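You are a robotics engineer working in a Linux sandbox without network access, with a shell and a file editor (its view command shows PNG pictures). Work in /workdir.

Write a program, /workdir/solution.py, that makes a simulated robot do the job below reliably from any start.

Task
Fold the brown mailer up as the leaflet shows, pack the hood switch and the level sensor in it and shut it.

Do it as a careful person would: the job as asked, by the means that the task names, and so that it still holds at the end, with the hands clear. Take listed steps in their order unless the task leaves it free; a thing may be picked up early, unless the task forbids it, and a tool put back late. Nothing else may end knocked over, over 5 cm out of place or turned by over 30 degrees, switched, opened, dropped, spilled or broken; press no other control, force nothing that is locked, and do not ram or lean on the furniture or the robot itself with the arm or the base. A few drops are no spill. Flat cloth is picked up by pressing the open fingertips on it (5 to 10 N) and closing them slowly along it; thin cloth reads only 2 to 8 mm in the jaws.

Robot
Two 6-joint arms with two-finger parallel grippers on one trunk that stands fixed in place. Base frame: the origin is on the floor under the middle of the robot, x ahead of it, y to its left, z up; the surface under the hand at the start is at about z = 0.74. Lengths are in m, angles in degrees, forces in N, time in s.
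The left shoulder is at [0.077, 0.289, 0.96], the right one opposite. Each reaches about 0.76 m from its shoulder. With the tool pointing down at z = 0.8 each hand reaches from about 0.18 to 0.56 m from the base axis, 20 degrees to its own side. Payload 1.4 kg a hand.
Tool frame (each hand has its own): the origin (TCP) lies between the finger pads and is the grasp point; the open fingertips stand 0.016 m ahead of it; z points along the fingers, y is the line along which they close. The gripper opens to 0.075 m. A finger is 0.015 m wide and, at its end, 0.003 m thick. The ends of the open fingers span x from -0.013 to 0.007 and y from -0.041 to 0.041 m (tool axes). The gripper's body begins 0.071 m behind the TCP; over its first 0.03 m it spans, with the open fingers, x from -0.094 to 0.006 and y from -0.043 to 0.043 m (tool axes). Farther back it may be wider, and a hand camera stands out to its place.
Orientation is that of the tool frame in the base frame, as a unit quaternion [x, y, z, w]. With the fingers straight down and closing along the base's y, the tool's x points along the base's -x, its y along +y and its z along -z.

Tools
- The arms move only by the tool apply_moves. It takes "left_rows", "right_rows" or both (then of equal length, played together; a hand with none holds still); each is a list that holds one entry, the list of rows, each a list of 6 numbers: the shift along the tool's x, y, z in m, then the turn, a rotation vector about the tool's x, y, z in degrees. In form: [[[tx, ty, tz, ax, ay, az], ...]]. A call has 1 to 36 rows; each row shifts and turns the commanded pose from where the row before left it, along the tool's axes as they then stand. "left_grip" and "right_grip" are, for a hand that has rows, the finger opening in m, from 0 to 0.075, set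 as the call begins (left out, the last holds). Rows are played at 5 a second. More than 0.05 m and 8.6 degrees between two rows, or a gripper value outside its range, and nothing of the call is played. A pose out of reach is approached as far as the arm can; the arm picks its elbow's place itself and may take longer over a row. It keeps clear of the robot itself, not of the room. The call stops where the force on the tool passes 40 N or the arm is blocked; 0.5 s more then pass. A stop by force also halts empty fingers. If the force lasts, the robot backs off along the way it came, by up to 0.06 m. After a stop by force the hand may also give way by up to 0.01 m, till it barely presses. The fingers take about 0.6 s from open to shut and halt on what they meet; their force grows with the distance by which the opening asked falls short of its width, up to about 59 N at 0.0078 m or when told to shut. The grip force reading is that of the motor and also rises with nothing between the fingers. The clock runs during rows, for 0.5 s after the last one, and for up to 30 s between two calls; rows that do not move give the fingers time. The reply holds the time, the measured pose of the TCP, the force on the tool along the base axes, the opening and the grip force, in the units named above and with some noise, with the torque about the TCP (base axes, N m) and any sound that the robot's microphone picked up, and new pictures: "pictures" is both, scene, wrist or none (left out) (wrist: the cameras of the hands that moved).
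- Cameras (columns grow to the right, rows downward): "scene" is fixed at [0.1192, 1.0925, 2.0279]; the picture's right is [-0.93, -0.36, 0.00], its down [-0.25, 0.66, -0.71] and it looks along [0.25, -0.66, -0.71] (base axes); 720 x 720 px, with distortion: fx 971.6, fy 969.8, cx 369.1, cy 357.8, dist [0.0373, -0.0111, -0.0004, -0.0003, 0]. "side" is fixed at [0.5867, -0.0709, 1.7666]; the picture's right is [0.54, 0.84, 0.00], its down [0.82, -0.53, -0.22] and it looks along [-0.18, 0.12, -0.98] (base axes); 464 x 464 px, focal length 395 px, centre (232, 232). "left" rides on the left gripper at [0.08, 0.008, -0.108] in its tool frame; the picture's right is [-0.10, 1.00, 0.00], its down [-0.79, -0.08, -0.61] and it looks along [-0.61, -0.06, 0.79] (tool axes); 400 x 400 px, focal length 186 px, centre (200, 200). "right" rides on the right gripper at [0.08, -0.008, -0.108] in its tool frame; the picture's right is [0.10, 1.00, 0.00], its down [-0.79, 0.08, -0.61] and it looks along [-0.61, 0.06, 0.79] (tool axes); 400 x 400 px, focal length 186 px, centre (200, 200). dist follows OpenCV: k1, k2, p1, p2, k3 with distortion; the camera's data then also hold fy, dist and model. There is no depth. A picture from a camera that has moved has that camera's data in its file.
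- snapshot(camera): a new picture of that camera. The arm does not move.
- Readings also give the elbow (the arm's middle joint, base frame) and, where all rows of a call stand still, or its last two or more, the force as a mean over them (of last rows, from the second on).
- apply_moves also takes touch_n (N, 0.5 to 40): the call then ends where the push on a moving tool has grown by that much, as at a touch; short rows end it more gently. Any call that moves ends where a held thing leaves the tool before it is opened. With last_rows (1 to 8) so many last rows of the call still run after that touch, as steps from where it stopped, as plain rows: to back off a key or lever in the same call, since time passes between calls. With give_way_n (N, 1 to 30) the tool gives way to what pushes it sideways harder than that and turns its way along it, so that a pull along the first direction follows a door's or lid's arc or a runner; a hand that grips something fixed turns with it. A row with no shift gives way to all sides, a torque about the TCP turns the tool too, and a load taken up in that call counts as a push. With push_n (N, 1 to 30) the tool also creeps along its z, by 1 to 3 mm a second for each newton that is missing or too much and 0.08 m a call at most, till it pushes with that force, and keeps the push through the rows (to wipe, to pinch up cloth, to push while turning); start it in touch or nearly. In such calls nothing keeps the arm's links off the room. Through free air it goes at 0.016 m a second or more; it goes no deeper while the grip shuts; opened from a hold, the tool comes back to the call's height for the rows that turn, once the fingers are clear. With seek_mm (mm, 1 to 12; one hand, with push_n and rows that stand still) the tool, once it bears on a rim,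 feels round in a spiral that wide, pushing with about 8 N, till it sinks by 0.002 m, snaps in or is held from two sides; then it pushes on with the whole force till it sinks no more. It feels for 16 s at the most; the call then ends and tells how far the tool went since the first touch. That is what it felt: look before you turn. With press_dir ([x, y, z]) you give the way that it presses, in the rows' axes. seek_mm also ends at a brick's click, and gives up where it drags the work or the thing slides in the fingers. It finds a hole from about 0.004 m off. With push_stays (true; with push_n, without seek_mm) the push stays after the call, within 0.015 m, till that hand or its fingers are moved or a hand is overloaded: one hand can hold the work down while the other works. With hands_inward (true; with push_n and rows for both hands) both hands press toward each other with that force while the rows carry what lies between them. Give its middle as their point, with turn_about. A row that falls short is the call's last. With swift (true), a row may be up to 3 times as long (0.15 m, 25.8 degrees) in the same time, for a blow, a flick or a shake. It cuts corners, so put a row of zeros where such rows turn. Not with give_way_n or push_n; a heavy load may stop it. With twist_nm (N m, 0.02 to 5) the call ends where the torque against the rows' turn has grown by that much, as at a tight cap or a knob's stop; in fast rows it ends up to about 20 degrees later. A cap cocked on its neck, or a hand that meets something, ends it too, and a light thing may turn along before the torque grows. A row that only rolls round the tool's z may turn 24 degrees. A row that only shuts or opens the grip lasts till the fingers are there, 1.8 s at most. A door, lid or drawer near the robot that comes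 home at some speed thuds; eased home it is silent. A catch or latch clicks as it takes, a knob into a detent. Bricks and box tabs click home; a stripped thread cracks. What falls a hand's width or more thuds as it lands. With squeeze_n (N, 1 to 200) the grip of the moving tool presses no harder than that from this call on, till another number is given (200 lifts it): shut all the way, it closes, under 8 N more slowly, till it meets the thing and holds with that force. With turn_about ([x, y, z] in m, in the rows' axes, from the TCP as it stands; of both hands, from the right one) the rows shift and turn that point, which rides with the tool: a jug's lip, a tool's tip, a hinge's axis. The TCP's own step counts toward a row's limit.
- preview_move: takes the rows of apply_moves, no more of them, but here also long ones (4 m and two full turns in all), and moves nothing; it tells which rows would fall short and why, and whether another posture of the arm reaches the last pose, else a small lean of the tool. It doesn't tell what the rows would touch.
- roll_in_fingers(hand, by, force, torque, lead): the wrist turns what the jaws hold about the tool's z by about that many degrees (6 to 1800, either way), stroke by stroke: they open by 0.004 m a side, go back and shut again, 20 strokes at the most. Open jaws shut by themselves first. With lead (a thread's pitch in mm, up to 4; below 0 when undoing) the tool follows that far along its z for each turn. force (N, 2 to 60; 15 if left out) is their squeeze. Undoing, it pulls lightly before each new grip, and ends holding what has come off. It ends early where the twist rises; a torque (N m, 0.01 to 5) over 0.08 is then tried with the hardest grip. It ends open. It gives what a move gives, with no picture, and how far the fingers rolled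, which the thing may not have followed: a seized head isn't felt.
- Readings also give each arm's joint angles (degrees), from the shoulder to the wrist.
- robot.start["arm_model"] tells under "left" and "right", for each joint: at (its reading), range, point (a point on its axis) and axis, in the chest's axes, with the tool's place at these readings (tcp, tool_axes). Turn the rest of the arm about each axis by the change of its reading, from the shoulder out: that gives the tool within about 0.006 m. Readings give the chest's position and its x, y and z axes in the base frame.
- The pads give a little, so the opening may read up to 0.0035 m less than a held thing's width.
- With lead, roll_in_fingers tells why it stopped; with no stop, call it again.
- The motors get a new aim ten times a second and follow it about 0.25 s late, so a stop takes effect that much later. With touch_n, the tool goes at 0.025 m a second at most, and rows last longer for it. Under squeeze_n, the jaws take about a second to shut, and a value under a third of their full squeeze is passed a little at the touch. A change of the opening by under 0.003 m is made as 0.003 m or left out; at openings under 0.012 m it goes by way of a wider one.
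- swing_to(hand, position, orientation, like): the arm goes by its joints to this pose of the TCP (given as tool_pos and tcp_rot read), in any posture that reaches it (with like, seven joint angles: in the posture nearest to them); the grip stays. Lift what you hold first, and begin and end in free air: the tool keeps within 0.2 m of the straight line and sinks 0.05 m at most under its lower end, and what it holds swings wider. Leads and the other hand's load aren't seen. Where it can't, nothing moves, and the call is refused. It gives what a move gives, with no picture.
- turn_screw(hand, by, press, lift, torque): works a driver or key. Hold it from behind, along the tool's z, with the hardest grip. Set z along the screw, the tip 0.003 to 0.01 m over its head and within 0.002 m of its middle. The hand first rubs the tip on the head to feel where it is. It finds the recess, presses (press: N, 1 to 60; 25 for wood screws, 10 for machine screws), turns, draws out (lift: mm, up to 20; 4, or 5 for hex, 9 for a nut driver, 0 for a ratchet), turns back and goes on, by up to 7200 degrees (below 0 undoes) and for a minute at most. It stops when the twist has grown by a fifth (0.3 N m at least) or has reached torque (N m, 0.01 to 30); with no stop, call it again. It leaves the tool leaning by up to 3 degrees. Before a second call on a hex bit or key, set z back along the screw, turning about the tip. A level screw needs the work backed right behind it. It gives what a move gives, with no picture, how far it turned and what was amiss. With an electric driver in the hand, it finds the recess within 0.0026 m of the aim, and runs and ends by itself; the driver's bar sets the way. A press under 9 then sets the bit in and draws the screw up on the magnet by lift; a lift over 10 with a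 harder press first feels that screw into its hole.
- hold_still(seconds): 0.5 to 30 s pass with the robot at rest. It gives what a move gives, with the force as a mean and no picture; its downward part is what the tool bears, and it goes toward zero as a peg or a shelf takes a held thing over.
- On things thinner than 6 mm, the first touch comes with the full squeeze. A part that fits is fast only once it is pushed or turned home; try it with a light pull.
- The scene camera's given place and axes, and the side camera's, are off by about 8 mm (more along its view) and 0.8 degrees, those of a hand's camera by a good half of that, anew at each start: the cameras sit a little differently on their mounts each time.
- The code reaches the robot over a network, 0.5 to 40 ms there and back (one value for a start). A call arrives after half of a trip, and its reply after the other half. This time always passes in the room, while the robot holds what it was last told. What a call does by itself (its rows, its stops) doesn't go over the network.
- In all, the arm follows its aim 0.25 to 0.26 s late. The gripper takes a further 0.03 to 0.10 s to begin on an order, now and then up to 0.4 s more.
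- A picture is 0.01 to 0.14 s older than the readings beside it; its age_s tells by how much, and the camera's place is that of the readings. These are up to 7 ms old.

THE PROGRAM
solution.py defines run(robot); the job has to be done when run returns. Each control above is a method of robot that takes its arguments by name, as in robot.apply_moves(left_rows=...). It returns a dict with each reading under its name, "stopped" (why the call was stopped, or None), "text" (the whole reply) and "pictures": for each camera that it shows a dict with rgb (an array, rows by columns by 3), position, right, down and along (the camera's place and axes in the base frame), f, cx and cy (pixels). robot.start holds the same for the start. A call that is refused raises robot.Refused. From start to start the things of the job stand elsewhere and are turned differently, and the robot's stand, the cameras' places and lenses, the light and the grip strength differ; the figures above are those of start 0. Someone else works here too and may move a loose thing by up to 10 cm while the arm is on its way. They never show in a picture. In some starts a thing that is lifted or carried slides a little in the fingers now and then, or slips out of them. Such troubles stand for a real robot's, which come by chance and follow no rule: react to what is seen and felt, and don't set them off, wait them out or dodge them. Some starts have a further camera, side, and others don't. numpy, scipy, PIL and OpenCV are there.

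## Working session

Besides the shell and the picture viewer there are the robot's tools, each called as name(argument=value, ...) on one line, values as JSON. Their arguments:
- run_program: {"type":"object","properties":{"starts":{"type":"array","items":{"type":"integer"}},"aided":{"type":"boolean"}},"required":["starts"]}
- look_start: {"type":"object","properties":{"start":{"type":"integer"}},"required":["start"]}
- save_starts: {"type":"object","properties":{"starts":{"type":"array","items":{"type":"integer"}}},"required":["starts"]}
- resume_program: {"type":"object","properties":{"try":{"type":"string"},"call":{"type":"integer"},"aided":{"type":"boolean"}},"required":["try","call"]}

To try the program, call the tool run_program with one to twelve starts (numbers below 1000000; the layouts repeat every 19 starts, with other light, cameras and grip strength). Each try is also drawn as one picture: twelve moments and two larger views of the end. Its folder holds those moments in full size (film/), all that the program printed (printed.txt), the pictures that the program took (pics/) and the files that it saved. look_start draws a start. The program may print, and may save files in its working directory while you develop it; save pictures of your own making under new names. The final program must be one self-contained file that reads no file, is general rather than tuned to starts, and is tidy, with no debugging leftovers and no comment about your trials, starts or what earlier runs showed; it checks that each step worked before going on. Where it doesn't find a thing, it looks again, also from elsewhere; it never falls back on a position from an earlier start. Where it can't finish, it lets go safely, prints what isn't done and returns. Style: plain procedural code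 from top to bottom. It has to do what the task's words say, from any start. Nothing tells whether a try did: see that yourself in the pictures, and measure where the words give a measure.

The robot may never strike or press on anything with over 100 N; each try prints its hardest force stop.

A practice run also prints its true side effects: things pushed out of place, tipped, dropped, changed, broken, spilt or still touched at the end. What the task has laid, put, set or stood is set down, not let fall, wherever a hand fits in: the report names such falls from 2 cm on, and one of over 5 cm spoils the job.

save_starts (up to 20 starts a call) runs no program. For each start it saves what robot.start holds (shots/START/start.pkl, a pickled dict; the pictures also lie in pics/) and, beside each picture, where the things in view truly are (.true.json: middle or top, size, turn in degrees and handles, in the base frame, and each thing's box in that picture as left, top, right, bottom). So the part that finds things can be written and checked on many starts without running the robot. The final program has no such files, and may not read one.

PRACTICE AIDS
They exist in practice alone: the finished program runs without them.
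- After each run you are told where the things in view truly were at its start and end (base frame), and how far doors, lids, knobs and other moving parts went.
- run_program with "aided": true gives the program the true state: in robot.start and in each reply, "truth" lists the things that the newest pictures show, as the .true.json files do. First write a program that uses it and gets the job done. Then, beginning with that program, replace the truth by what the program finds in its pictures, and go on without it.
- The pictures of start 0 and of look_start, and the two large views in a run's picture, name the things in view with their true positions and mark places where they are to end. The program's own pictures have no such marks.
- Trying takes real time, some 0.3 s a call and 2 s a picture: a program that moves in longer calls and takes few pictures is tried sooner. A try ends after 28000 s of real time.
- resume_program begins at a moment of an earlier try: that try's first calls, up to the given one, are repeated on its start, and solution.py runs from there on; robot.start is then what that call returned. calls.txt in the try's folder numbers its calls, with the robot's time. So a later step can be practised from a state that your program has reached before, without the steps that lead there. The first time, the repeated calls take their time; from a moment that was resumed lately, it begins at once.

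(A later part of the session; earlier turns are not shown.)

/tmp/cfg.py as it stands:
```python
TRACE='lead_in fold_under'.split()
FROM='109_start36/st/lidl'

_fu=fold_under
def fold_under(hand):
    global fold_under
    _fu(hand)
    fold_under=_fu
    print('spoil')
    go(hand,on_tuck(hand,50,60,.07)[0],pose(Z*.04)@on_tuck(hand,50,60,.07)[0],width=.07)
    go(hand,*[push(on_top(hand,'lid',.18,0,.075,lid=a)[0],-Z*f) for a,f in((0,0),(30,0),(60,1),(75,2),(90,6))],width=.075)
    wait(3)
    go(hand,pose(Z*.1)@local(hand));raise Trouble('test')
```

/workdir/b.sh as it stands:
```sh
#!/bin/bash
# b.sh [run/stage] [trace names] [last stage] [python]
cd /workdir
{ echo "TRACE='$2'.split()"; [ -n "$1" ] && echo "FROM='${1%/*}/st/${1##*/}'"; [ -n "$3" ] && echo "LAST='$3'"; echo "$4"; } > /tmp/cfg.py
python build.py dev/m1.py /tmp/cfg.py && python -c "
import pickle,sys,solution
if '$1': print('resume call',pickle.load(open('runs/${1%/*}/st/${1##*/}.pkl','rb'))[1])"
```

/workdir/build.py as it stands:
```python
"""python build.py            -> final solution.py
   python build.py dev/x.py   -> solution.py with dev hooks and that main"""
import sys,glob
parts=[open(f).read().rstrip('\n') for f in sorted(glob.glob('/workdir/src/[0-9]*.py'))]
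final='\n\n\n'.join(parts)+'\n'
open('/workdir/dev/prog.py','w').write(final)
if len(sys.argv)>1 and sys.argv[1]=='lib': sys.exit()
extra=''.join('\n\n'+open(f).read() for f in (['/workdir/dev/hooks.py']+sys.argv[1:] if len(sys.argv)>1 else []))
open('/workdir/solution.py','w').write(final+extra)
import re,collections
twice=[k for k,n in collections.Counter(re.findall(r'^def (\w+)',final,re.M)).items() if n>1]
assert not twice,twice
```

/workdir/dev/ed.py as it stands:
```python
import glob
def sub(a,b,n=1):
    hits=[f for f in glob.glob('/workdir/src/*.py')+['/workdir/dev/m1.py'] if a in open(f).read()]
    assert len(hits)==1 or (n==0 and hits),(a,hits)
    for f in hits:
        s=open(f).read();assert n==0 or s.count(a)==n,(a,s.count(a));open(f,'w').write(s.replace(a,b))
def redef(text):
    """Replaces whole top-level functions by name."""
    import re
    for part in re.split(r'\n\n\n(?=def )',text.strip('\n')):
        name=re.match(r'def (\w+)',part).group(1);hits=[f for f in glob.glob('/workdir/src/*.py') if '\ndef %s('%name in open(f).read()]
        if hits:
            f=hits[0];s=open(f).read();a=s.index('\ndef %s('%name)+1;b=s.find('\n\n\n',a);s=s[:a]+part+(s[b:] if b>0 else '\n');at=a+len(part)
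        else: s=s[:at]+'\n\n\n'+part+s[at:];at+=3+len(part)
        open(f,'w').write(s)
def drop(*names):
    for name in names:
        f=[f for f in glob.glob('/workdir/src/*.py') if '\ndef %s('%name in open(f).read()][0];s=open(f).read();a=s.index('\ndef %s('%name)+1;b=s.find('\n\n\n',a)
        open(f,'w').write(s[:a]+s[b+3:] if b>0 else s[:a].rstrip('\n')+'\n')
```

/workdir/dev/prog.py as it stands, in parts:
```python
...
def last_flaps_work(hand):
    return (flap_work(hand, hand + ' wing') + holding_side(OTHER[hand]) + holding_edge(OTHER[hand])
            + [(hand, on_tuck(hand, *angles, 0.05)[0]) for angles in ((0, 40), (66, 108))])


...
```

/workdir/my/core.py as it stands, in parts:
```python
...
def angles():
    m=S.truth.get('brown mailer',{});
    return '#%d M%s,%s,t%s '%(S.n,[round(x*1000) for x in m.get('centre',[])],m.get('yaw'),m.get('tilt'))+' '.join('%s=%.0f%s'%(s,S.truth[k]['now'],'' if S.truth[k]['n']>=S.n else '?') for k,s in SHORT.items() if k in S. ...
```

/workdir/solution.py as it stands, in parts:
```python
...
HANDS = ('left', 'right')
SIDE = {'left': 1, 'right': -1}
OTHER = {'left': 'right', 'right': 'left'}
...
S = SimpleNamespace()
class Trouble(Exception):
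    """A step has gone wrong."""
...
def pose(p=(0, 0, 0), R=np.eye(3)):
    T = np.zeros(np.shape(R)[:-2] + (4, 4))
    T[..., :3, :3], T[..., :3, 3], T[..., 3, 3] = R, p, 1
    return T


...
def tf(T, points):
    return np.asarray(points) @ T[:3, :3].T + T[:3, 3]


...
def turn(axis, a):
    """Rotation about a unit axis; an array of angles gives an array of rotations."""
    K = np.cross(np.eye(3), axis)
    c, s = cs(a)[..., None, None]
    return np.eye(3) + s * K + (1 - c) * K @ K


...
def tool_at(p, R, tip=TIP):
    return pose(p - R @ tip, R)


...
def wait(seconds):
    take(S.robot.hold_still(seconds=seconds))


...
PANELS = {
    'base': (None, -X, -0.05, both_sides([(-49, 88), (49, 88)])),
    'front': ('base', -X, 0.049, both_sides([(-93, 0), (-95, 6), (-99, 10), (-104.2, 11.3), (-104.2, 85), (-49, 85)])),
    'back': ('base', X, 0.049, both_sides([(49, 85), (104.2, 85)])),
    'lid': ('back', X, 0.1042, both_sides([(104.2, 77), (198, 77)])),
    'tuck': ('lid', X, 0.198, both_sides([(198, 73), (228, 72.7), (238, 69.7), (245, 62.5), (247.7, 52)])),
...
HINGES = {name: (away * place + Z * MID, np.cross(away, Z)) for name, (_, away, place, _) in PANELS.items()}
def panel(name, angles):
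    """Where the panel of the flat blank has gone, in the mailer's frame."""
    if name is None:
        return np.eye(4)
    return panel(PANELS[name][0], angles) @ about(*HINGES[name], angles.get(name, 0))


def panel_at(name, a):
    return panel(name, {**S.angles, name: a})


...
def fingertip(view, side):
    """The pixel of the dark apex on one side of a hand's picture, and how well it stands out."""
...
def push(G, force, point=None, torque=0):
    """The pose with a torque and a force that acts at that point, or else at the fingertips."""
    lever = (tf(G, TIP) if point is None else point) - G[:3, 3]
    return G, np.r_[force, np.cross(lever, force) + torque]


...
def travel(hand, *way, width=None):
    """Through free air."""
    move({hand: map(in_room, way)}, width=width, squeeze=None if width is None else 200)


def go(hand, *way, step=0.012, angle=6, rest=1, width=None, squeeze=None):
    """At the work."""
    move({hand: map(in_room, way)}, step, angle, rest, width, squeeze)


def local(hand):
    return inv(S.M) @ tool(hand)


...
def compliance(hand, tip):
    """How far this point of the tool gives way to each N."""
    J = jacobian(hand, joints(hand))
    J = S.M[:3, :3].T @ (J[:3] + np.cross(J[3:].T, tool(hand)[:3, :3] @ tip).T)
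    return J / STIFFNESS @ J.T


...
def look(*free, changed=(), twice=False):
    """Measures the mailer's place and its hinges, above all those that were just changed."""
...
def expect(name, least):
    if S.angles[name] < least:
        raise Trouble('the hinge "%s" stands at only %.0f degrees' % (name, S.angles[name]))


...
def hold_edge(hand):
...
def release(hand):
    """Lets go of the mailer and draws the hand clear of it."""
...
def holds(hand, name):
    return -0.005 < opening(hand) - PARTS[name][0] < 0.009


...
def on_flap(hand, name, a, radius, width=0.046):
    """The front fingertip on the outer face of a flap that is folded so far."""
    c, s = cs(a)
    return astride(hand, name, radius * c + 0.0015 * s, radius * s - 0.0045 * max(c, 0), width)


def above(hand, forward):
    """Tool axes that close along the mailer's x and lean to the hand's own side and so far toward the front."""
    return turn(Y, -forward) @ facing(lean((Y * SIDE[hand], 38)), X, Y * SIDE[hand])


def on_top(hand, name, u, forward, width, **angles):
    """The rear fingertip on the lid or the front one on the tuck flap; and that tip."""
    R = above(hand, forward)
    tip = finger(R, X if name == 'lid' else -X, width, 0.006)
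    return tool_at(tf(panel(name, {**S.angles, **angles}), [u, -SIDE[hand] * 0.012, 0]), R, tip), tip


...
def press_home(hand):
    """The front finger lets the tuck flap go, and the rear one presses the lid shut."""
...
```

```bash
cd /workdir && PYTHONPATH=dev python - <<'E'
from ed import *
redef('''
def sweep(hand, name, radius, last, force):
    """Folds the flap past a right angle with the front fingertip."""
    first, width = S.angles[name], 0.056
    travel(hand, *[on_flap(hand, name, first - a, 0.068, width)[0] for a in (0, 18)], width=width)
    go(hand, *[on_flap(hand, name, first - a, radius, width)[0] for a in (22, 3)], step=0.008)
    stroke(hand, name, lambda a: on_flap(hand, name, a, radius, width), last, force)


def stroke(hand, name, place, last, force):
    """Bends a panel with a fingertip that pushes harder where it falls behind and never strains toward the edge."""
    first, extra, nearer = S.angles[name], 0, 0
    for a in np.arange(last, first + 8, -12)[::-1]:
        (G, tip), R = place(a), panel_at(name, a)[:3, :3]
        way, outward, point = R[:, 2], R @ PANELS[name][1], tf(G, tip)
        wrench = push(G, way * (force * min(1, (a - first) / 30) + extra), point)[1]
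        go(hand, (pose(-outward * nearer) @ G, wrench), step=0.008)
        lag = point - tf(local(hand), tip)
        extra += 0.6 * way @ lag / (way @ compliance(hand, tip) @ way)
        nearer = 0.7 * abs(outward @ lag)


def fold_under(hand):
    """The front fingertip presses the tuck flap in, which brings the lid a little lower too."""
    first = S.angles['lid']
    G = on_tuck(hand, first, 30, 0.07)[0]
    travel(hand, pose(Y * SIDE[hand] * 0.1 + Z * 0.06) @ G, pose(Z * 0.04) @ G, width=0.07)
    go(hand, G, rest=0)
    for lid, tuck, width in ((first, 55, 0.07), (first + 7, 70, 0.07), (first / 2 + 26, 85, 0.06), (42, 98, 0.05)):
        G, tip = on_tuck(hand, lid, tuck, width)
        go(hand, push(G, tuck_force(lid, tuck), tf(G, tip)), step=0.006, width=width)


def tuck_force(lid, tuck):
    return turn(Y, -lid - tuck) @ -X * 0.04 * (tuck - 55)


def lead_in(hand):
    """The jaws hold the lid and the tuck flap as a wedge, and turn that till the flap is behind the front wall."""
    offset = np.zeros(3)
    for lid in (45, 49, 52, 55, 59, 63, 66, 66, 66):
        tuck = min(109, 62 + lid)
        G, tip = on_tuck(hand, lid, tuck, 0.044)
        front = push(G, tuck_force(lid, tuck), tf(G, tip))[1]
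        rear = push(G, panel_at('lid', lid)[:3, 2] * 1.6 * min(1, (lid - 45) / 6), tf(G, tip * [1, -1, 1]))[1]
        go(hand, (pose(offset) @ G, front + rear), step=0.005, rest=2, width=0.044)
        reached = tf(local(hand), tip)
        if reached[2] < 0.0635:
            return
        offset += 0.6 * (tf(G, tip) - reached) * (X + Z)
        if np.linalg.norm(offset) > 0.025:
            break
    raise Trouble('a flap has caught on a wall')


def open_lid(hand):
    """The back of the shut fingers scoops up the tuck flap's edge and bends the lid upright again."""
    hinge = tf(panel('back', S.angles), HINGES['lid'][0])
    way = [tool_at(hinge + turn(Y, -a) @ Z * radius, above(hand, 30))
           for a, radius in [(65, 0.19), (82, 0.15)] + [(a, 0.116) for a in np.linspace(80, -16, 7)]]
    travel(hand, pose(Y * SIDE[hand] * 0.14) @ way[0], *way[:2], width=0)
    go(hand, *way[2:])
    go(hand, way[-3], pose(Z * 0.05) @ way[-3], step=0.02, rest=0)
    S.angles['lid'] = 0


def crease_lid(hand):
    """Bends the lid half way down."""
    G = on_lid(hand, S.angles['lid'] - 10)[0]
    travel(hand, pose(Y * SIDE[hand] * 0.1 + Z * 0.08) @ G, pose(Z * 0.06) @ G, width=0.075)
    go(hand, G, step=0.015)
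    stroke(hand, 'lid', lambda a: on_lid(hand, a), 48, 2.2)
    G = on_lid(hand, 28)[0]
    go(hand, G, pose(Z * 0.06) @ G, step=0.02, rest=0)
    S.angles['lid'] = 22


def on_tuck(hand, lid, tuck, width):
    """From 49 degrees on, the tool turns with the lid."""
    return on_top(hand, 'tuck', 0.234, max(0, lid - 49), width, lid=lid, tuck=tuck)


def on_lid(hand, a):
    return on_top(hand, 'lid', 0.18, 0, 0.075, lid=a)


def shut_lid(hand):
    if S.angles['lid'] > 80:
        return
    if any(S.holds.values()):
        release(OTHER[hand])
        look(*HANDS)
    hold_edge(OTHER[hand])
    if S.angles['lid'] > 30:
        open_lid(hand)
    if S.angles['lid'] < 15:
        crease_lid(hand)
    look(hand, changed=['lid'])
    fold_under(hand)
    lead_in(hand)
    press_home(hand)
    release(OTHER[hand])
    S.angles.update(lid=90, tuck=90)
    wait(4)
    look(*HANDS, changed=['lid'])
    expect('lid', 80)
''')
E
cat dev/m1.py; grep -n "last_flaps_work" -A3 runs/112_start36/solution.py | head -8
```

```text
import sys
def show(tag,share=0):
    if D.dry: return
    if not D.truth:
        A=S.angles;print('#%d %.0fs %s'%(D.n,S.reply['time_s'],tag),'%.2f'%share,'[%.0f %.0f %.0f]'%tuple(spot_of(S.M)*[1000,1000,1]),*['%s=%.0f'%(short(k),A[k]) for k in NAMES if abs(A[k]-D.last.get(k,0))>3]);D.last.update(A);return
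    M,A=truth_state();e=spot_of(inv(M)@S.M);A={k:a for k,a in A.items() if k=='base' or D.truth[TRUE[k]]['n']>=D.n-3}
    print('#%d %.0fs %s'%(D.n,S.reply['time_s'],tag),'%.2f'%share,'[%.0f %.0f %.0f]'%tuple(spot_of(M)*[1000,1000,1]),'e[%.0f %.0f %.1f]'%(e[0]*1000,e[1]*1000,e[2]),
      *['%s=%.0f/%.0f'%(short(k),A[k],S.angles[k]) for k in NAMES if k in A and (abs(A[k]-D.last.get(k,0))>2.5 or abs(A[k]-S.angles[k])>4)]);D.last.update(A)
D.last={};FROM=None;LAST=None;TRACE=();D.moves=[];D.kept={};BEFORE={}
def stack():
    f=sys._getframe(2);names=[]
    while f: names.append(f.f_code.co_name);f=f.f_back
    return names
_measure=measure_mailer
def measure_mailer(views,changed):
    if D.dry: return 1
    D.log.append(([v.n for v in views],[v.camera for v in views if v.shaky==1],changed));pickle.dump(D.log,open('looks.pkl','wb'))
    share=_measure(views,changed);show(','.join(map(short,changed)),share);return share
_play=play
def play(plan,**options):
    names=stack()
    try: _play(plan,**options)
    finally:
        if set(names)&set(TRACE) and not D.dry:
            h=list(plan)[0];snap(h);M,A=truth_state();G=inv(M)@tool(h);w=opening(h)
            print('  #%d'%D.n,h[0],*[str((tf(G,[.004,s*w/2,.016])*1000).round().astype(int).tolist()).replace(',','') for s in(-1,1)][:2 if w>.015 else 1],'L%.0f'%np.degrees(np.arccos(-G[2,2])),'w%.1f/%.0f'%(w*1000,S.reply[h+'_gripper_force']),'F',*np.round(S.reply[h+'_contact_force']@M[:3,:3]).astype(int),S.reply.get('heard') or '',
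              *['%s=%.0f'%(short(k),A[k]) for k in NAMES if k in A and abs(A[k]-D.last.get(k,0))>1.5]);D.last.update({k:A[k] for k in A if abs(A[k]-D.last.get(k,0))>1.5})
_move=move
def move(ways,*a,**k):
    ways={h:list(w) for h,w in ways.items()};before=dict(S.read);_move(ways,*a,**k)
    if D.dry: return
    for h,w in ways.items():
        T=w[-1][0] if isinstance(w[-1],tuple) else w[-1];q=reading_for(h,T)
        D.moves.append(dict(n=D.n,h=h,who=stack()[:3],want=q-sag(q),q=joints(h),before=before[h],lag=S.lag[h],load=S.load[h],e=tf(tool(h),TIP)-tf(T,TIP),w=opening(h),gf=S.reply[h+'_gripper_force'],F=S.reply[h+'_contact_force'],clicks=S.clicks))
    pickle.dump(D.moves,open('moves.pkl','wb'))
_insist=insist;_begin=begin;_run=run
class Enough(Exception): pass
def insist(step,*what,hinges=()):
    global FROM
    name=step.__name__.split('_')[-1]+''.join(w[0] for w in what)
    if FROM:
        if step is shut_lid and FROM[-4:-1]=='lid': name=FROM[-4:];what=[h for h in HANDS if h[0]==name[-1]]
        if name!=FROM.split('/')[-1]: return S.kept.get(name)
        restore(D.robot,FROM+'.pkl');FROM=None;D.last=dict(S.angles)
    checkpoint(name);D.stage=name
    if not D.dry: print('--',name,D.n)
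    if name in BEFORE: BEFORE[name]()
    if D.dry and name=='survey':
        vars(S).update({k:v for k,v in pickle.load(open('/tmp/S%d.pkl'%(D.start%19+19),'rb')).items() if k in('table','leaflet','M','angles','brown')});S.brown=dict(left=.5,right=.5);S.fixed={'base'}
        S.part={k:on_table(*np.array(D.truth[k]['centre'][:2]),D.truth[k]['yaw']) for k in PARTS};return
    S.kept[name]=_insist(step,*what,hinges=hinges)
    if step is pack and not D.dry: print('labels',len(S.packed),round(S.packed.mean(),3))
    if name==LAST: raise Enough
    return S.kept[name]
def begin(robot):
    D.robot=robot
    if FROM: restore(robot,FROM+'.pkl')
    else: _begin(Proxy(robot));S.kept={}
def run(robot):
    try: _run(robot)
    except Enough: pass
    finally:
        if not D.dry:
            L=open('log.txt').read().split('\n');_print(*[l[:130] for l in L[:-2] if l.startswith('trying') or 'STOP' in l],L[-2][:160],sep='\n')
def insist_once(step,*what,hinges=()):
    try: return step(*what)
    except Trouble as t: print('FAIL',t);raise Enough
1774:def last_flaps_work(hand):
1775-    return (flap_work(hand, hand + ' wing') + holding_side(OTHER[hand]) + holding_edge(OTHER[hand])
1776-            + [(hand, on_lid(hand, -10)[0]), (hand, on_tuck(hand, 66, 110, 0.044)[0])])
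1777-
--
1842:        steady(hand, 'side', last_flaps_work(hand))
1843-    crack(hand, name)
1844-    sweep(hand, name, 0.032, 116, 2.2)
```

```bash
cd /workdir && cat src/55_plan.py src/60_walls.py src/65_sides.py
```

```text
# ---------------------------------------------------------------- where the work is done

FLOOR = block((-0.049, 0.049), (-0.088, 0.088), (0,))


def ease(hand, T):
    """How freely the hand takes each pose, in degrees to the joints' stops and mm to what stands about."""
    corners = HAND @ np.swapaxes(T[..., :3, :3], -1, -2) + T[..., None, :3, 3]
    room = np.minimum(trunk_room(corners) - 0.005, leaflet_room(corners))
    return np.minimum(spare(reading_for(hand, T)), room.min(-1) * 1000)


def corners_of(angles):
    return np.vstack([tf(panel(name, angles), OUTLINES[name]) for name in NAMES])


def softest(scores):
    return -3 * np.logaddexp.reduce(-np.array(scores) / 3)


def best_place(work):
    """Where the mailer best stands for this (hand, pose) list, how good that is, and how good its present place."""
    corners, here = corners_of(S.angles), spot_of(S.M)

    def score(tries):
        return softest(
            [ease(hand, on_table(*tries.T) @ G) for hand, G in work]
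            + [leaflet_room(placed(here + part * (tries - here), corners)).min(1) * 1000 + 22 - 14 * part
               for part in (0.3, 0.65, 1)]
            + [table_room(placed(tries, FLOOR)).min(1) * 1000 + 12, 26 - np.linalg.norm((tries - [0.39, 0, 0]) * [60, 50, 0.25], axis=1)])

    best, good = search(score, (0.38, 0, 0), (0.14, 0.17, 45), 2000)
    return on_table(*best), good, score(here[None])[0]


def drag(target):
    """Slides the flat blank under the fingertips of both hands."""
    def spot(hand, M, u, z):
        return tool_at(tf(M, [u, 0.108 * SIDE[hand], CARD + z]), turn(Z, -60 * SIDE[hand]) @ turn(Y, -15) @ DOWN)

    start, end = S.M, moved(S.M, 1.1 * gap(target, S.M))
    u = max((0, 0.075, 0.15) if max(S.angles.values()) < 8 else (0,),
            key=lambda u: min([12] + [ease(hand, spot(hand, M, u, 0)) for hand in HANDS for M in (start, end)]))
    move({hand: [spot(hand, start, u, z) for z in (0.09, 0.04)] for hand in HANDS}, width=0, squeeze=200)
    move({hand: [spot(hand, start, u, 0.003)] for hand in HANDS}, 0.012, rest=1)
    ways = {}
    for hand in HANDS:
        track = [spot(hand, M, u, -0.001) for M in [start] + between(start, end, 0.005, 3)]
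        ways[hand] = [push(track[0], -f * Z) for f in (2, 4, 6, 8, 8)] + [
            push(B, 3.2 * unit((B - A)[:3, 3]) - 8 * Z) for A, B in zip(track, track[1:])]
    move(ways, rest=1)
    move({hand: [tool(hand), pose(Z * 0.05) @ tool(hand)] for hand in HANDS}, 0.03)
    S.M = target


def lay_out():
    """Brings the blank to where its back wall can be raised, and tells by which hand."""
    look(*HANDS)
    plans = {hand: best_place(back_work(hand)) for hand in HANDS}
    hand = max(HANDS, key=lambda hand: plans[hand][1] - 20 * np.linalg.norm(gap(plans[hand][0], S.M)[:3]))
    slide(back_work(hand), 2.5)
    calibrate_close()
    return hand


def slide(work, slack):
    """Drags the blank until its place is, within this slack, the best for the work."""
    for _ in range(4):
        target, best, now = best_place(work)
        if now > best - slack:
            break
        drag(target)
        look(*HANDS)


def carry(hand, G, work):
    """The hand that holds the mailer at G sets it where the work is best done."""
    target, best, now = best_place(work)
    if now < best - 2:
        move({hand: [pose(Z * 0.002) @ tool(hand), target @ pose(Z * 0.002) @ G, target @ G]}, 0.015, 4, 1)
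        S.M = target


def steady(hand, how, work, force=12):
    """The other hand holds the mailer down by its lid or its side wall, where this hand's work is best done."""
    holder = OTHER[hand]
    if S.holds[holder] != how or S.holds[hand]:
        release(hand)
        release(holder)
        look(*HANDS)
        if how == 'lid':
            hold_lid(holder)
        else:
            hold_side(holder)
    borne = lid_borne(holder, force, 91 if 'back' in S.fixed else 88) if how == 'lid' else side_borne(holder, force)
    carry(holder, borne[0], work)
    go(holder, borne)
    S.angles['back'] = max(S.angles['back'], 88)
    look(hand)
# ---------------------------------------------------------------- the back and the front wall

KEEP = 0.61


def tipped(a):
    return about(*HINGES['base'], a)


def ear_lifter(side, a):
    """One fingertip on the back wall and one beyond its ear, turned about the first; and that point."""
    out = Y * SIDE[side]
    p = X * 0.073 + out * 0.078 + Z * 0.002
    return about(p, np.cross(out, Z), a) @ grasp(p + out * 0.027, lean((-X, 8)), out, -X, 0.004), p


def wall_lifter(hand, a):
    """One fingertip on the side wall and one behind the raised ear, turned about the back wall's hinge."""
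    out = Y * SIDE[hand]
    hinge = HINGES['back'][0] + out * 0.0992
    return about(hinge, -Y, a - 1.5) @ grasp(hinge + [0.0275, 0, 0.0006], lean((out, 8)), X, out, 0.0048), hinge


def ear_grasp(hand, wall, a, ear):
    away, out, name = PANELS[wall][1], Y * SIDE[hand], '%s %s ear' % (hand, wall)
    G = grasp(away * 0.069 + out * 0.117 + Z * MID, -away - 1.3 * out, Z, out)
    return panel(name, {wall: a, name: ear}) @ G


def ear_give(a):
    """The ear is bent outward as its wall goes over, which keeps the hand off the side wall."""
    return np.interp(a, [88, 120, 145, 153], [0, -12, -21, -32])


def bend_work(hand):
    G = ear_grasp(hand, 'back', 42, 26)
    return ([(hand, G), (hand, pose(Z * 0.03) @ drawn_back(G, 0.05)), (hand, ear_grasp(hand, 'back', 155, -30))]
            + holding(OTHER[hand]))


def back_work(hand):
    """Levering the wall turns the blank a little."""
    return ([(OTHER[hand], ear_lifter(hand, a)[0]) for a in (0, 38)] + [(hand, wall_lifter(hand, a)[0]) for a in (0, 48)]
            + [(who, pose(R=turn(Z, -3 * SIDE[hand])) @ G) for who, G in bend_work(hand)])


def front_work(hand):
    return ([(OTHER[hand], tipped(a) @ lid_grasp(OTHER[hand], 85)) for a in (0, 30)]
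            + [(hand, tipped(b) @ ear_grasp(hand, 'front', a - b, ear_give(a))) for a, b in ((48, 30), (70, 0), (155, 0))])


def lift_ear(side):
    """Catches the edge of the flat back ear with the far hand and bends it up a little."""
    hand, out = OTHER[side], Y * SIDE[side]
    G, p = ear_lifter(side, -2)

    def lifting(a):
        return push(ear_lifter(side, a)[0], -24 * Z - 5 * out, p, np.cross(out, Z) * np.clip(a / 100, 0, 0.1))

    press(hand, G, 0.066, 24, p, 0.02)
    go(hand, lifting(-2), rest=5, width=0.02, squeeze=11)
    go(hand, *map(lifting, np.linspace(3, 36, 8)), angle=1.8, rest=0)
    let_go(hand, opening(hand) + 0.016)
    go(hand, pose(Z * 0.015 + out * 0.004) @ ear_lifter(side, 29)[0], pose(Z * 0.06) @ ear_lifter(side, 12)[0],
       step=0.025, rest=0)
    S.angles[side + ' back ear'] = 14


def lift_back(hand):
    """Levers the back wall through the first stiffness of its crease, by the rear edge of the raised ear."""
    G, hinge = wall_lifter(hand, 0)

    def lifting(a, torque):
        return push(wall_lifter(hand, a)[0], -10 * Z, hinge, -Y * torque)

    press(hand, G, 0.069, 4, hinge, 0.035)
    grip(hand, 0.02, 4, 25)
    go(hand, *[lifting(a, min(0.38, a * 0.032)) for a in range(0, 49, 6)], angle=3.1, rest=0)
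    wait(4)
    go(hand, lifting(25, 0), angle=4)
    let_go(hand, 0.06)
    go(hand, drawn_back(local(hand), 0.05), step=0.025, rest=0)
    S.angles['back'] = 22


def pinch_ear(hand, wall, start, ear, tilt, width):
    """Takes the ear by its faces, the hand turned as if the wall and the ear had risen to these angles."""
    G = tipped(tilt) @ ear_grasp(hand, wall, start - tilt, ear)
    now = tipped(tilt) @ ear_grasp(hand, wall, S.angles[wall], S.angles['%s %s ear' % (hand, wall)])
    G[:3, 3] += (tf(now, TIP) - tf(G, TIP)) * (1 if tilt else 0.5)
    travel(hand, pose(Z * 0.03) @ drawn_back(G, 0.05), drawn_back(G, 0.04), width=width)
    go(hand, G)
    pinch(hand, wall + ' ear')
    S.angles['%s %s ear' % (hand, wall)] = ear


def bend(hand, wall, start, tilt, top=151):
    """Bends the wall by its ear far past upright, since the card springs back, and eases it back again."""
    name, away = '%s %s ear' % (hand, wall), PANELS[wall][1]
    first, ear, rest = S.angles[wall], S.angles[name], KEEP * (top - 10)
    hinge, axis = HINGES[wall][0] + Y * SIDE[hand] * 0.085, HINGES[wall][1]

    def bent(a, ear, tilt, torque):
        down = 7 * min(1, torque / 0.3) * (1 - tilt / 45) + max(0, torque - 0.38) * 25
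        return push(tipped(tilt) @ ear_grasp(hand, wall, a - tilt, ear), -down * Z, hinge, axis * torque)

    def need(a):
        return np.clip(0.03 * (a - first), 0, 0.38) + np.interp(a, [134, 146], [0, 0.2])

    def rising(a):
        return bent(a, ear_give(a) + np.interp(a, [start, max(100, start + 5)], [ear, 0]),
                    np.interp(a, [start, start + 22], [tilt, 0]), need(a))

    go(hand, *map(rising, np.linspace(start, top, 28)), step=0.025, rest=3)
    aim = top
    for _ in range(3):
        face = local(hand)[:3, 1] * ear_grasp(hand, wall, 0, 0)[2, 1]
        short = top - np.degrees(np.arctan2(-face @ away, face[2])) % 360
        if short < 1:
            break
        aim += min(short, 5)
        go(hand, rising(aim), rest=3)
    wait(5)
    go(hand, *[bent(a, min(-8, ear_give(a)), 0, need(top) * (a - rest) / (top - rest))
               for a in np.linspace(top, rest, 9)[1:]], step=0.025, angle=8)
    let_go(hand, 0.028)
    go(hand, drawn_back(local(hand), 0.04), pose(Z * 0.03) @ drawn_back(local(hand), 0.08), step=0.025, rest=0)
    S.angles.update({wall: rest, name: -5, '%s %s ear' % (OTHER[hand], wall): -11})


def raise_back(hand):
    ear = hand + ' back ear'
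    if S.angles['back'] < 12:
        slide(back_work(hand), 6)
        if S.angles[ear] < 10:
            park(hand)
            lift_ear(hand)
            travel(OTHER[hand], watch_pose(OTHER[hand]))
            look(*HANDS, changed=[ear])
            expect(ear, 7)
        lift_back(hand)
        look(hand, changed=['back'])
        expect('back', 12)
    if S.angles['back'] < 70:
        if min(ease(who, S.M @ G) for who, G in bend_work(hand)) < 4:
            slide(bend_work(hand), 5)
        start = max(42, S.angles['back'])
        pinch_ear(hand, 'back', start, np.interp(start, [42, 70], [26, 10]), 0, 0.04)
        bend(hand, 'back', start, 0)
        S.angles[hand + ' wing'] = -24
        look(hand, changed=['back', hand + ' wing'])
        expect('back', 70)


def raise_front(hand):
    """The hand on the lid tips the mailer, so that the other can take the flat front wall by an ear."""
    holder, back, tilt = OTHER[hand], S.angles['back'], 0

    def tipping(a):
        return push(tipped(a) @ lid_grasp(holder, back), -3 * Z, X * 0.049)

    if S.angles['front'] > 70:
        return
    steady(hand, 'lid', front_work(hand), 8)
    if S.angles['front'] < 30:
        go(holder, *map(tipping, (0, 10, 20, 30)), step=0.025, angle=5)
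        S.angles.update(base=22, back=back - 7)
        look(changed=['base'])
        expect('base', 12)
        tilt = S.angles['base']
    start = max(48, S.angles['front'])
    pinch_ear(hand, 'front', start, 0, tilt, 0.05)
    go(holder, *[tipping(a) for a in (20, 10) if tilt], lid_borne(holder, 14, back + 2), step=0.025)
    S.angles.update(base=0, back=back + 5)
    bend(hand, 'front', start, tilt)
    look(hand, changed=['front'])
    expect('front', 70)
# ---------------------------------------------------------------- the ears and the side walls

def ear_pusher(hand, wall, a):
    """The fingertips on the outer face of an ear that is folded so far, and the way that they push."""
    B = panel('%s %s ear' % (hand, wall), {wall: min(S.angles[wall], 89), '%s %s ear' % (hand, wall): a})
    if wall == 'front':
        p = [-0.063, SIDE[hand] * 0.121, -0.003]
        stance = [np.interp(a, [0, 60, 110, 165], angles)
                  for angles in ((245, 215, 210, 210), (35, 22, 15, -3), (28, 39, 45, 45))]
    else:
        p = [np.interp(a, [60, 140], [0.072, 0.066]), SIDE[hand] * 0.117, -0.003]
        stance = 225, np.interp(a, [0, 110], [7, 40]), 48
    return poke(hand, tf(B, p), *stance), B[:3, 2]


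def side_pose(hand, v, z, outward, forward=38, width=0.0):
    """The tip of the inner finger at that distance from the middle and that height."""
    R = turn(X, -SIDE[hand] * outward) @ turn(Y, -forward) @ DOWN
    return tool_at(np.array([-0.003, SIDE[hand] * v, z]), R, TIP - Y * SIDE[hand] * width / 2)


def deep_pose(hand, z, width, forward=52):
    """The jaws astride the side wall near the back, the outer finger on the wall."""
    return pose(X * 0.036) @ side_pose(hand, 0.0902 - width, z, 0, forward, width)


def side_work(hand):
    return (holding('left') + holding('right')
            + [(hand, ear_pusher(hand, wall, a)[0]) for wall in ('front', 'back') for a in (-25, 60, 110, 165)]
            + [(hand, side_pose(hand, *place)) for place in ((0.22, 0.007, 60, 15), (0.133, 0.08, 43))]
            + [(hand, deep_pose(hand, 0.01, 0.01))])


def push_ear(hand, wall, top=165):
    """Pushes the ear inward, nearly flat against its wall, so that it stays at a right angle."""
    name = '%s %s ear' % (hand, wall)
    first = S.angles[name]

    def pushing(a, share=1):
        G, way = ear_pusher(hand, wall, a)
        return push(G, way * share * np.clip(0.2 * (a - first), 0, 2.2))

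    G = ear_pusher(hand, wall, first - 25)[0]
    off = unit(Y * SIDE[hand] + Z * (wall == 'front' or first > 30))
    travel(hand, pose(off * 0.05 + Z * 0.05) @ G, width=0)
    go(hand, pose(off * 0.035) @ G, G, step=0.015, rest=0)
    go(hand, *map(pushing, np.linspace(first - 15, top, 15)), step=0.007, rest=10)
    G = ear_pusher(hand, wall, 75)[0]
    go(hand, *[pushing(a, (a - 85) / (top - 85)) for a in np.linspace(top, 85, 5)[1:]], G, drawn_back(G, 0.08),
       step=0.02, rest=0)
    S.angles[name] = 92


def fold_ears(hand):
    steady(hand, 'lid', side_work(hand))
    for wall in ('front', 'back'):
        name = '%s %s ear' % (hand, wall)
        if S.angles[name] < 75:
            push_ear(hand, wall)
            look(hand, changed=[name], twice=True)
            expect(name, 75)


def catch_side(hand):
    """Stands up again a side wall that is creased but has sprung open."""
    def outside(v, z, outward):
        return side_pose(hand, v, z, outward, 38, -0.056)

    travel(hand, outside(0.18, 0.07, 50), width=0.056)
    go(hand, outside(0.15, 0.022, 50), outside(0.115, 0.024, 50), push(outside(0.091, 0.034, 45), -3 * Y * SIDE[hand]))
    go(hand, push(outside(0.091, 0.036, 0), -2 * Y * SIDE[hand] - 2 * Z), step=0.008, rest=0)


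def get_under_side(hand):
    """The other hand lifts the mailer and sets the side wall down on this hand's fingertips."""
    holder, out = OTHER[hand], Y * SIDE[hand]
    H, G = lid_grasp(holder, S.angles['back'] - 4), side_pose(hand, 0.18, 0.007, 60, 15)
    go(holder, H, pose(Z * 0.025) @ H, step=0.01)
    travel(hand, pose(out * 0.05 + Z * 0.05) @ G, width=0)
    go(hand, pose(out * 0.04 + Z * 0.002) @ G, G, step=0.015)
    go(holder, H, lid_borne(holder, 3, 86), lid_borne(holder, 18, 86), step=0.01)
    S.angles.update({name: max(S.angles[name], a) for name, a in zip(side_hinges(hand), (7, 4, 4))})


def roll_side(hand):
    """Raises the side wall and creases its top flat onto the ears, so that its spring will drive the tab down.

    The back wall leans out till the top has passed it, and is then pushed in, which lowers its ear.
    """
    def over(a, radius):
        v, z = [0.085, 0.057] + radius * cs(90 + a)
        return side_push(hand, v, z, max(0, 30 - a / 3), 38, 0.052, 3, min(175, 90 + a))

    def set_back(a):
        go(OTHER[hand], lid_borne(OTHER[hand], 18, 87 if 'back' in S.fixed else a), step=0.003)

    set_back(82)
    for angles, width in (((15, 30, 45), 0), ((65, 78, 90), 0.052)):
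        go(hand, *[side_push(hand, *([0.0882, MID] + 0.09 * cs(a)), np.interp(a, [20, 90], [60, 30]),
                             np.interp(a, [10, 60], [15, 38]), width, 1, a) for a in angles], rest=0, width=width)
    go(hand, *map(over, (15, 35, 60, 90, 104), (0.032, 0.028, 0.023, 0.023, 0.026)), step=0.008, rest=0)
    set_back(94)
    go(hand, over(122, 0.032), step=0.008, rest=0)


def close_side(hand):
    """Closes the jaws low down on the doubled wall, so that its tab slides over the base to the slot."""
    for width, z, force in ((0.038, 0.024, 1.5), (0.029, 0.017, 1.5), (0.019, 0.014, 0), (0.003, 0.014, 0)):
        go(hand, push(deep_pose(hand, z, max(width, 0.009), 44), -force * Z), step=0.008, rest=3, width=width)
        if tf(local(hand), TIP)[2] > z + 0.022:
            raise Trouble('the %s side wall does not roll over' % hand)


def press_front(hand, top=95):
    """Pushes the front wall inward with the fingertips, so that it comes to rest more upright."""
    first = S.angles['front']

    def pushing(a, force):
        B = panel('front', {'front': a})
        return push(poke(hand, tf(B, [-0.092, SIDE[hand] * 0.045, -0.003]), 100, np.interp(a, [80, 150], [38, 25]), 22),
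                    force * (B[:3, 2] - 0.3 * Z))

    G = pushing(first - 25, 0)[0]
    travel(hand, drawn_back(G, 0.07), width=0)
    go(hand, G, step=0.015, rest=0)
    go(hand, pushing(first, 0), pushing(top, 6.5), step=0.006, rest=0)
    wait(6)
    go(hand, pushing(85, 0), G, drawn_back(G, 0.07), rest=0)
    S.angles['front'] = 87


def side_push(hand, v, z, outward, forward, width, force, a=180):
    """The same with a push; its angle is counted from upward toward the middle."""
    return push(side_pose(hand, v, z, outward, forward, width), turn(X, SIDE[hand] * a) @ Z * force,
                np.array([-0.003, SIDE[hand] * v, z]))


def lock_side(hand, clicks):
    """The jaws loosely keep the tab over its slot while the palm presses on the wall's top until the tab clicks."""
    G = deep_pose(hand, 0.013, 0.0095)
    go(hand, pose(Z * 0.006) @ G, step=0.004, rest=4, width=0.014)
    for width in (0.0094, 0.0088, 0.0102, 0.008):
        grip(hand, width, 4)
        home = S.clicks > clicks
        for force in (10, 16, 21, 26):
            go(hand, push(G, -force * Z, tf(G, PALM)), step=0.003, rest=2)
            if S.reply[hand + '_contact_force'][2] > (18 if home else 28):
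                break
        go(hand, local(hand))
        go(hand, pose(Z * 0.006) @ G, step=0.004, rest=4, width=0.014)
        if S.clicks > clicks:
            break
    let_go(hand, 0.026)
    go(hand, side_pose(hand, 0.086, 0.07, 0), step=0.02, rest=0)


def side_hinges(hand):
    return [hand + ' outer', hand + ' top', hand + ' inner']


def fold_side(hand):
    holder, (outer, top, inner) = OTHER[hand], side_hinges(hand)
    clicks, stood = S.clicks, S.angles[outer] > 83
    steady(hand, 'lid', side_work(hand))
    if S.angles['front'] < 84:
        press_front(hand)
        look(hand, changed=['front'])
    if S.angles[top] + S.angles[inner] < 60:
        get_under_side(hand)
        look()
        roll_side(hand)
    else:
        go(holder, lid_borne(holder, 18, 87))
        catch_side(hand)
    S.angles.update({outer: 90, top: 90, inner: 90})
    close_side(hand)
    lock_side(hand, clicks)
    look(hand, changed=[outer])
    expect(outer, 83)
    if S.clicks == clicks and not stood:
        raise Trouble('the tab of the %s side wall has not clicked' % hand)
    locked = {outer: 89.5, top: 90.5, inner: 89, hand + ' front ear': 89.5, hand + ' back ear': 89.5, 'front': 89.5, 'back': 91}
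    S.angles.update(locked)
    S.fixed.update(locked)
```

```bash
cd /workdir && PYTHONPATH=dev python - <<'E'
from ed import *
sub("""+ [(hand, on_tuck(hand, *angles, 0.05)[0]) for angles in ((0, 40), (66, 108))])""","""+ [(hand, on_lid(hand, -10)[0]), (hand, on_tuck(hand, 66, 109, 0.044)[0])])""")
E
./b.sh 109_start36/lidl "lead_in fold_under press_home" "" "_insist=insist_once"
```

```text
resume call 506
```

resume_program(try="109_start36", call=506, aided=true)

```text
start 36: the program ran to its end; ended at 855 s after 63 calls; force stops 0; side effects: none; picture: runs/117_start36/film.png
truly, at the start (base frame, m): brown mailer middle [0.246, 0.059, 0.741], turned -80.0 degrees; hood switch middle [0.269, 0.34, 0.748], turned -92.0 degrees; brown mailer inside top [0.25, 0.059, 0.743], turned -80.0 degrees; level sensor middle [0.395, -0.221, 0.748], turned -101.0 degrees; brown mailer right back ear middle [0.338, -0.033, 0.741], turned to 0.0 degrees (shut 90.0, open 0.0); brown mailer right wall top middle [0.271, -0.086, 0.741], turned to -0.0 degrees (shut 90.0, open 0.0); brown mailer right inner wall middle [0.277, -0.116, 0.741], turned to -0.0 degrees (shut 90.0, open 0.0); brown mailer right outer wall middle [0.266, -0.056, 0.741], turned to -0.0 degrees (shut 90.0, open 0.0); brown mailer right lid wing middle [0.412, -0.011, 0.741], turned to 0.0 degrees (shut 90.0, open 0.0); brown mailer right front ear middle [0.19, -0.059, 0.741], turned to -0.0 degrees (shut 90.0, open 0.0); brown mailer back wall middle [0.322, 0.072, 0.741], turned to -0.0 degrees (shut 90.0, open 0.0); brown mailer left back ear middle [0.302, 0.176, 0.741], turned to 0.0 degrees (shut 90.0, open 0.0); brown mailer left lid wing middle [0.379, 0.18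, 0.741], turned to 0.0 degrees (shut 90.0, open 0.0); brown mailer lid middle [0.395, 0.085, 0.741], turned to -0.0 degrees (shut 90.0, open 0.0); brown mailer left wall top middle [0.221, 0.203, 0.741], turned to -0.0 degrees (shut 90.0, open 0.0); brown mailer left inner wall middle [0.216, 0.233, 0.741], turned to -0.0 degrees (shut 90.0, open 0.0)
truly, at the end (base frame, m): brown mailer middle [0.39, -0.036, 0.741], turned -78.0 degrees; hood switch middle [0.375, -0.005, 0.751], turned -167.0 degrees; brown mailer inside top [0.394, -0.035, 0.743], turned -78.0 degrees; level sensor middle [0.385, -0.068, 0.751], turned -17.0 degrees; brown mailer right wall top middle [0.409, -0.119, 0.796], turned to 94.2 degrees (shut 90.0, open 0.0); brown mailer left wall top middle [0.372, 0.047, 0.797], turned to 87.6 degrees (shut 90.0, open 0.0); brown mailer right outer wall middle [0.409, -0.122, 0.769], turned to 89.5 degrees (shut 90.0, open 0.0); brown mailer left outer wall middle [0.371, 0.05, 0.769], turned to 89.5 degrees (shut 90.0, open 0.0); brown mailer right lid wing middle [0.408, -0.111, 0.774], turned to 91.0 degrees (shut 90.0, open 0.0); brown mailer right inner wall middle [0.408, -0.115, 0.769], turned to 85.1 degrees (shut 90.0, open 0.0); brown mailer left lid wing middle [0.375, 0.039, 0.774], turned to 90.0 degrees (shut 90.0, open 0.0); brown mailer left inner wall middle [0.373, 0.044, 0.77], turned to 91.7 degrees (shut 90.0, open 0.0); brown mailer right back ear middle [0.435, -0.113, 0.767], turned to 89.8 degrees (shut 90.0, open 0.0); brown mailer lid middle [0.391, -0.036, 0.794], turned to 91.5 degrees (shut 90.0, open 0.0); brown mailer front wall middle [0.342, -0.047, 0.769], turned to 89.2 degrees (shut 90.0, open 0.0); brown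 mailer tuck flap middle [0.345, -0.046, 0.768], turned to 88.0 degrees (shut 90.0, open 0.0)
truly, parts that move: brown mailer right back ear turns from 90 (shut) to 0 (open) degrees: 0 at the start, 0 to 90.7 on the way, 89.8 at the end; brown mailer right wall top turns from 90 (shut) to 0 (open) degrees: -0 at the start, -0 to 94.2 on the way, 94.2 at the end; brown mailer right inner wall turns from 90 (shut) to 0 (open) degrees: -0 at the start, -0 to 89.1 on the way, 85.1 at the end; brown mailer right outer wall turns from 90 (shut) to 0 (open) degrees: -0 at the start, -0 to 90.5 on the way, 89.5 at the end; brown mailer right lid wing turns from 90 (shut) to 0 (open) degrees: 0 at the start, 0 to 91 on the way, 91 at the end; brown mailer right front ear turns from 90 (shut) to 0 (open) degrees: -0 at the start, -0 to 90.1 on the way, 90.1 at the end; brown mailer back wall turns from 90 (shut) to 0 (open) degrees: -0 at the start, -0 to 91.4 on the way, 91.2 at the end; brown mailer left back ear turns from 90 (shut) to 0 (open) degrees: 0 at the start, 0 to 0 on the way, 0 at the end
The mailer is folded, packed and shut.
```

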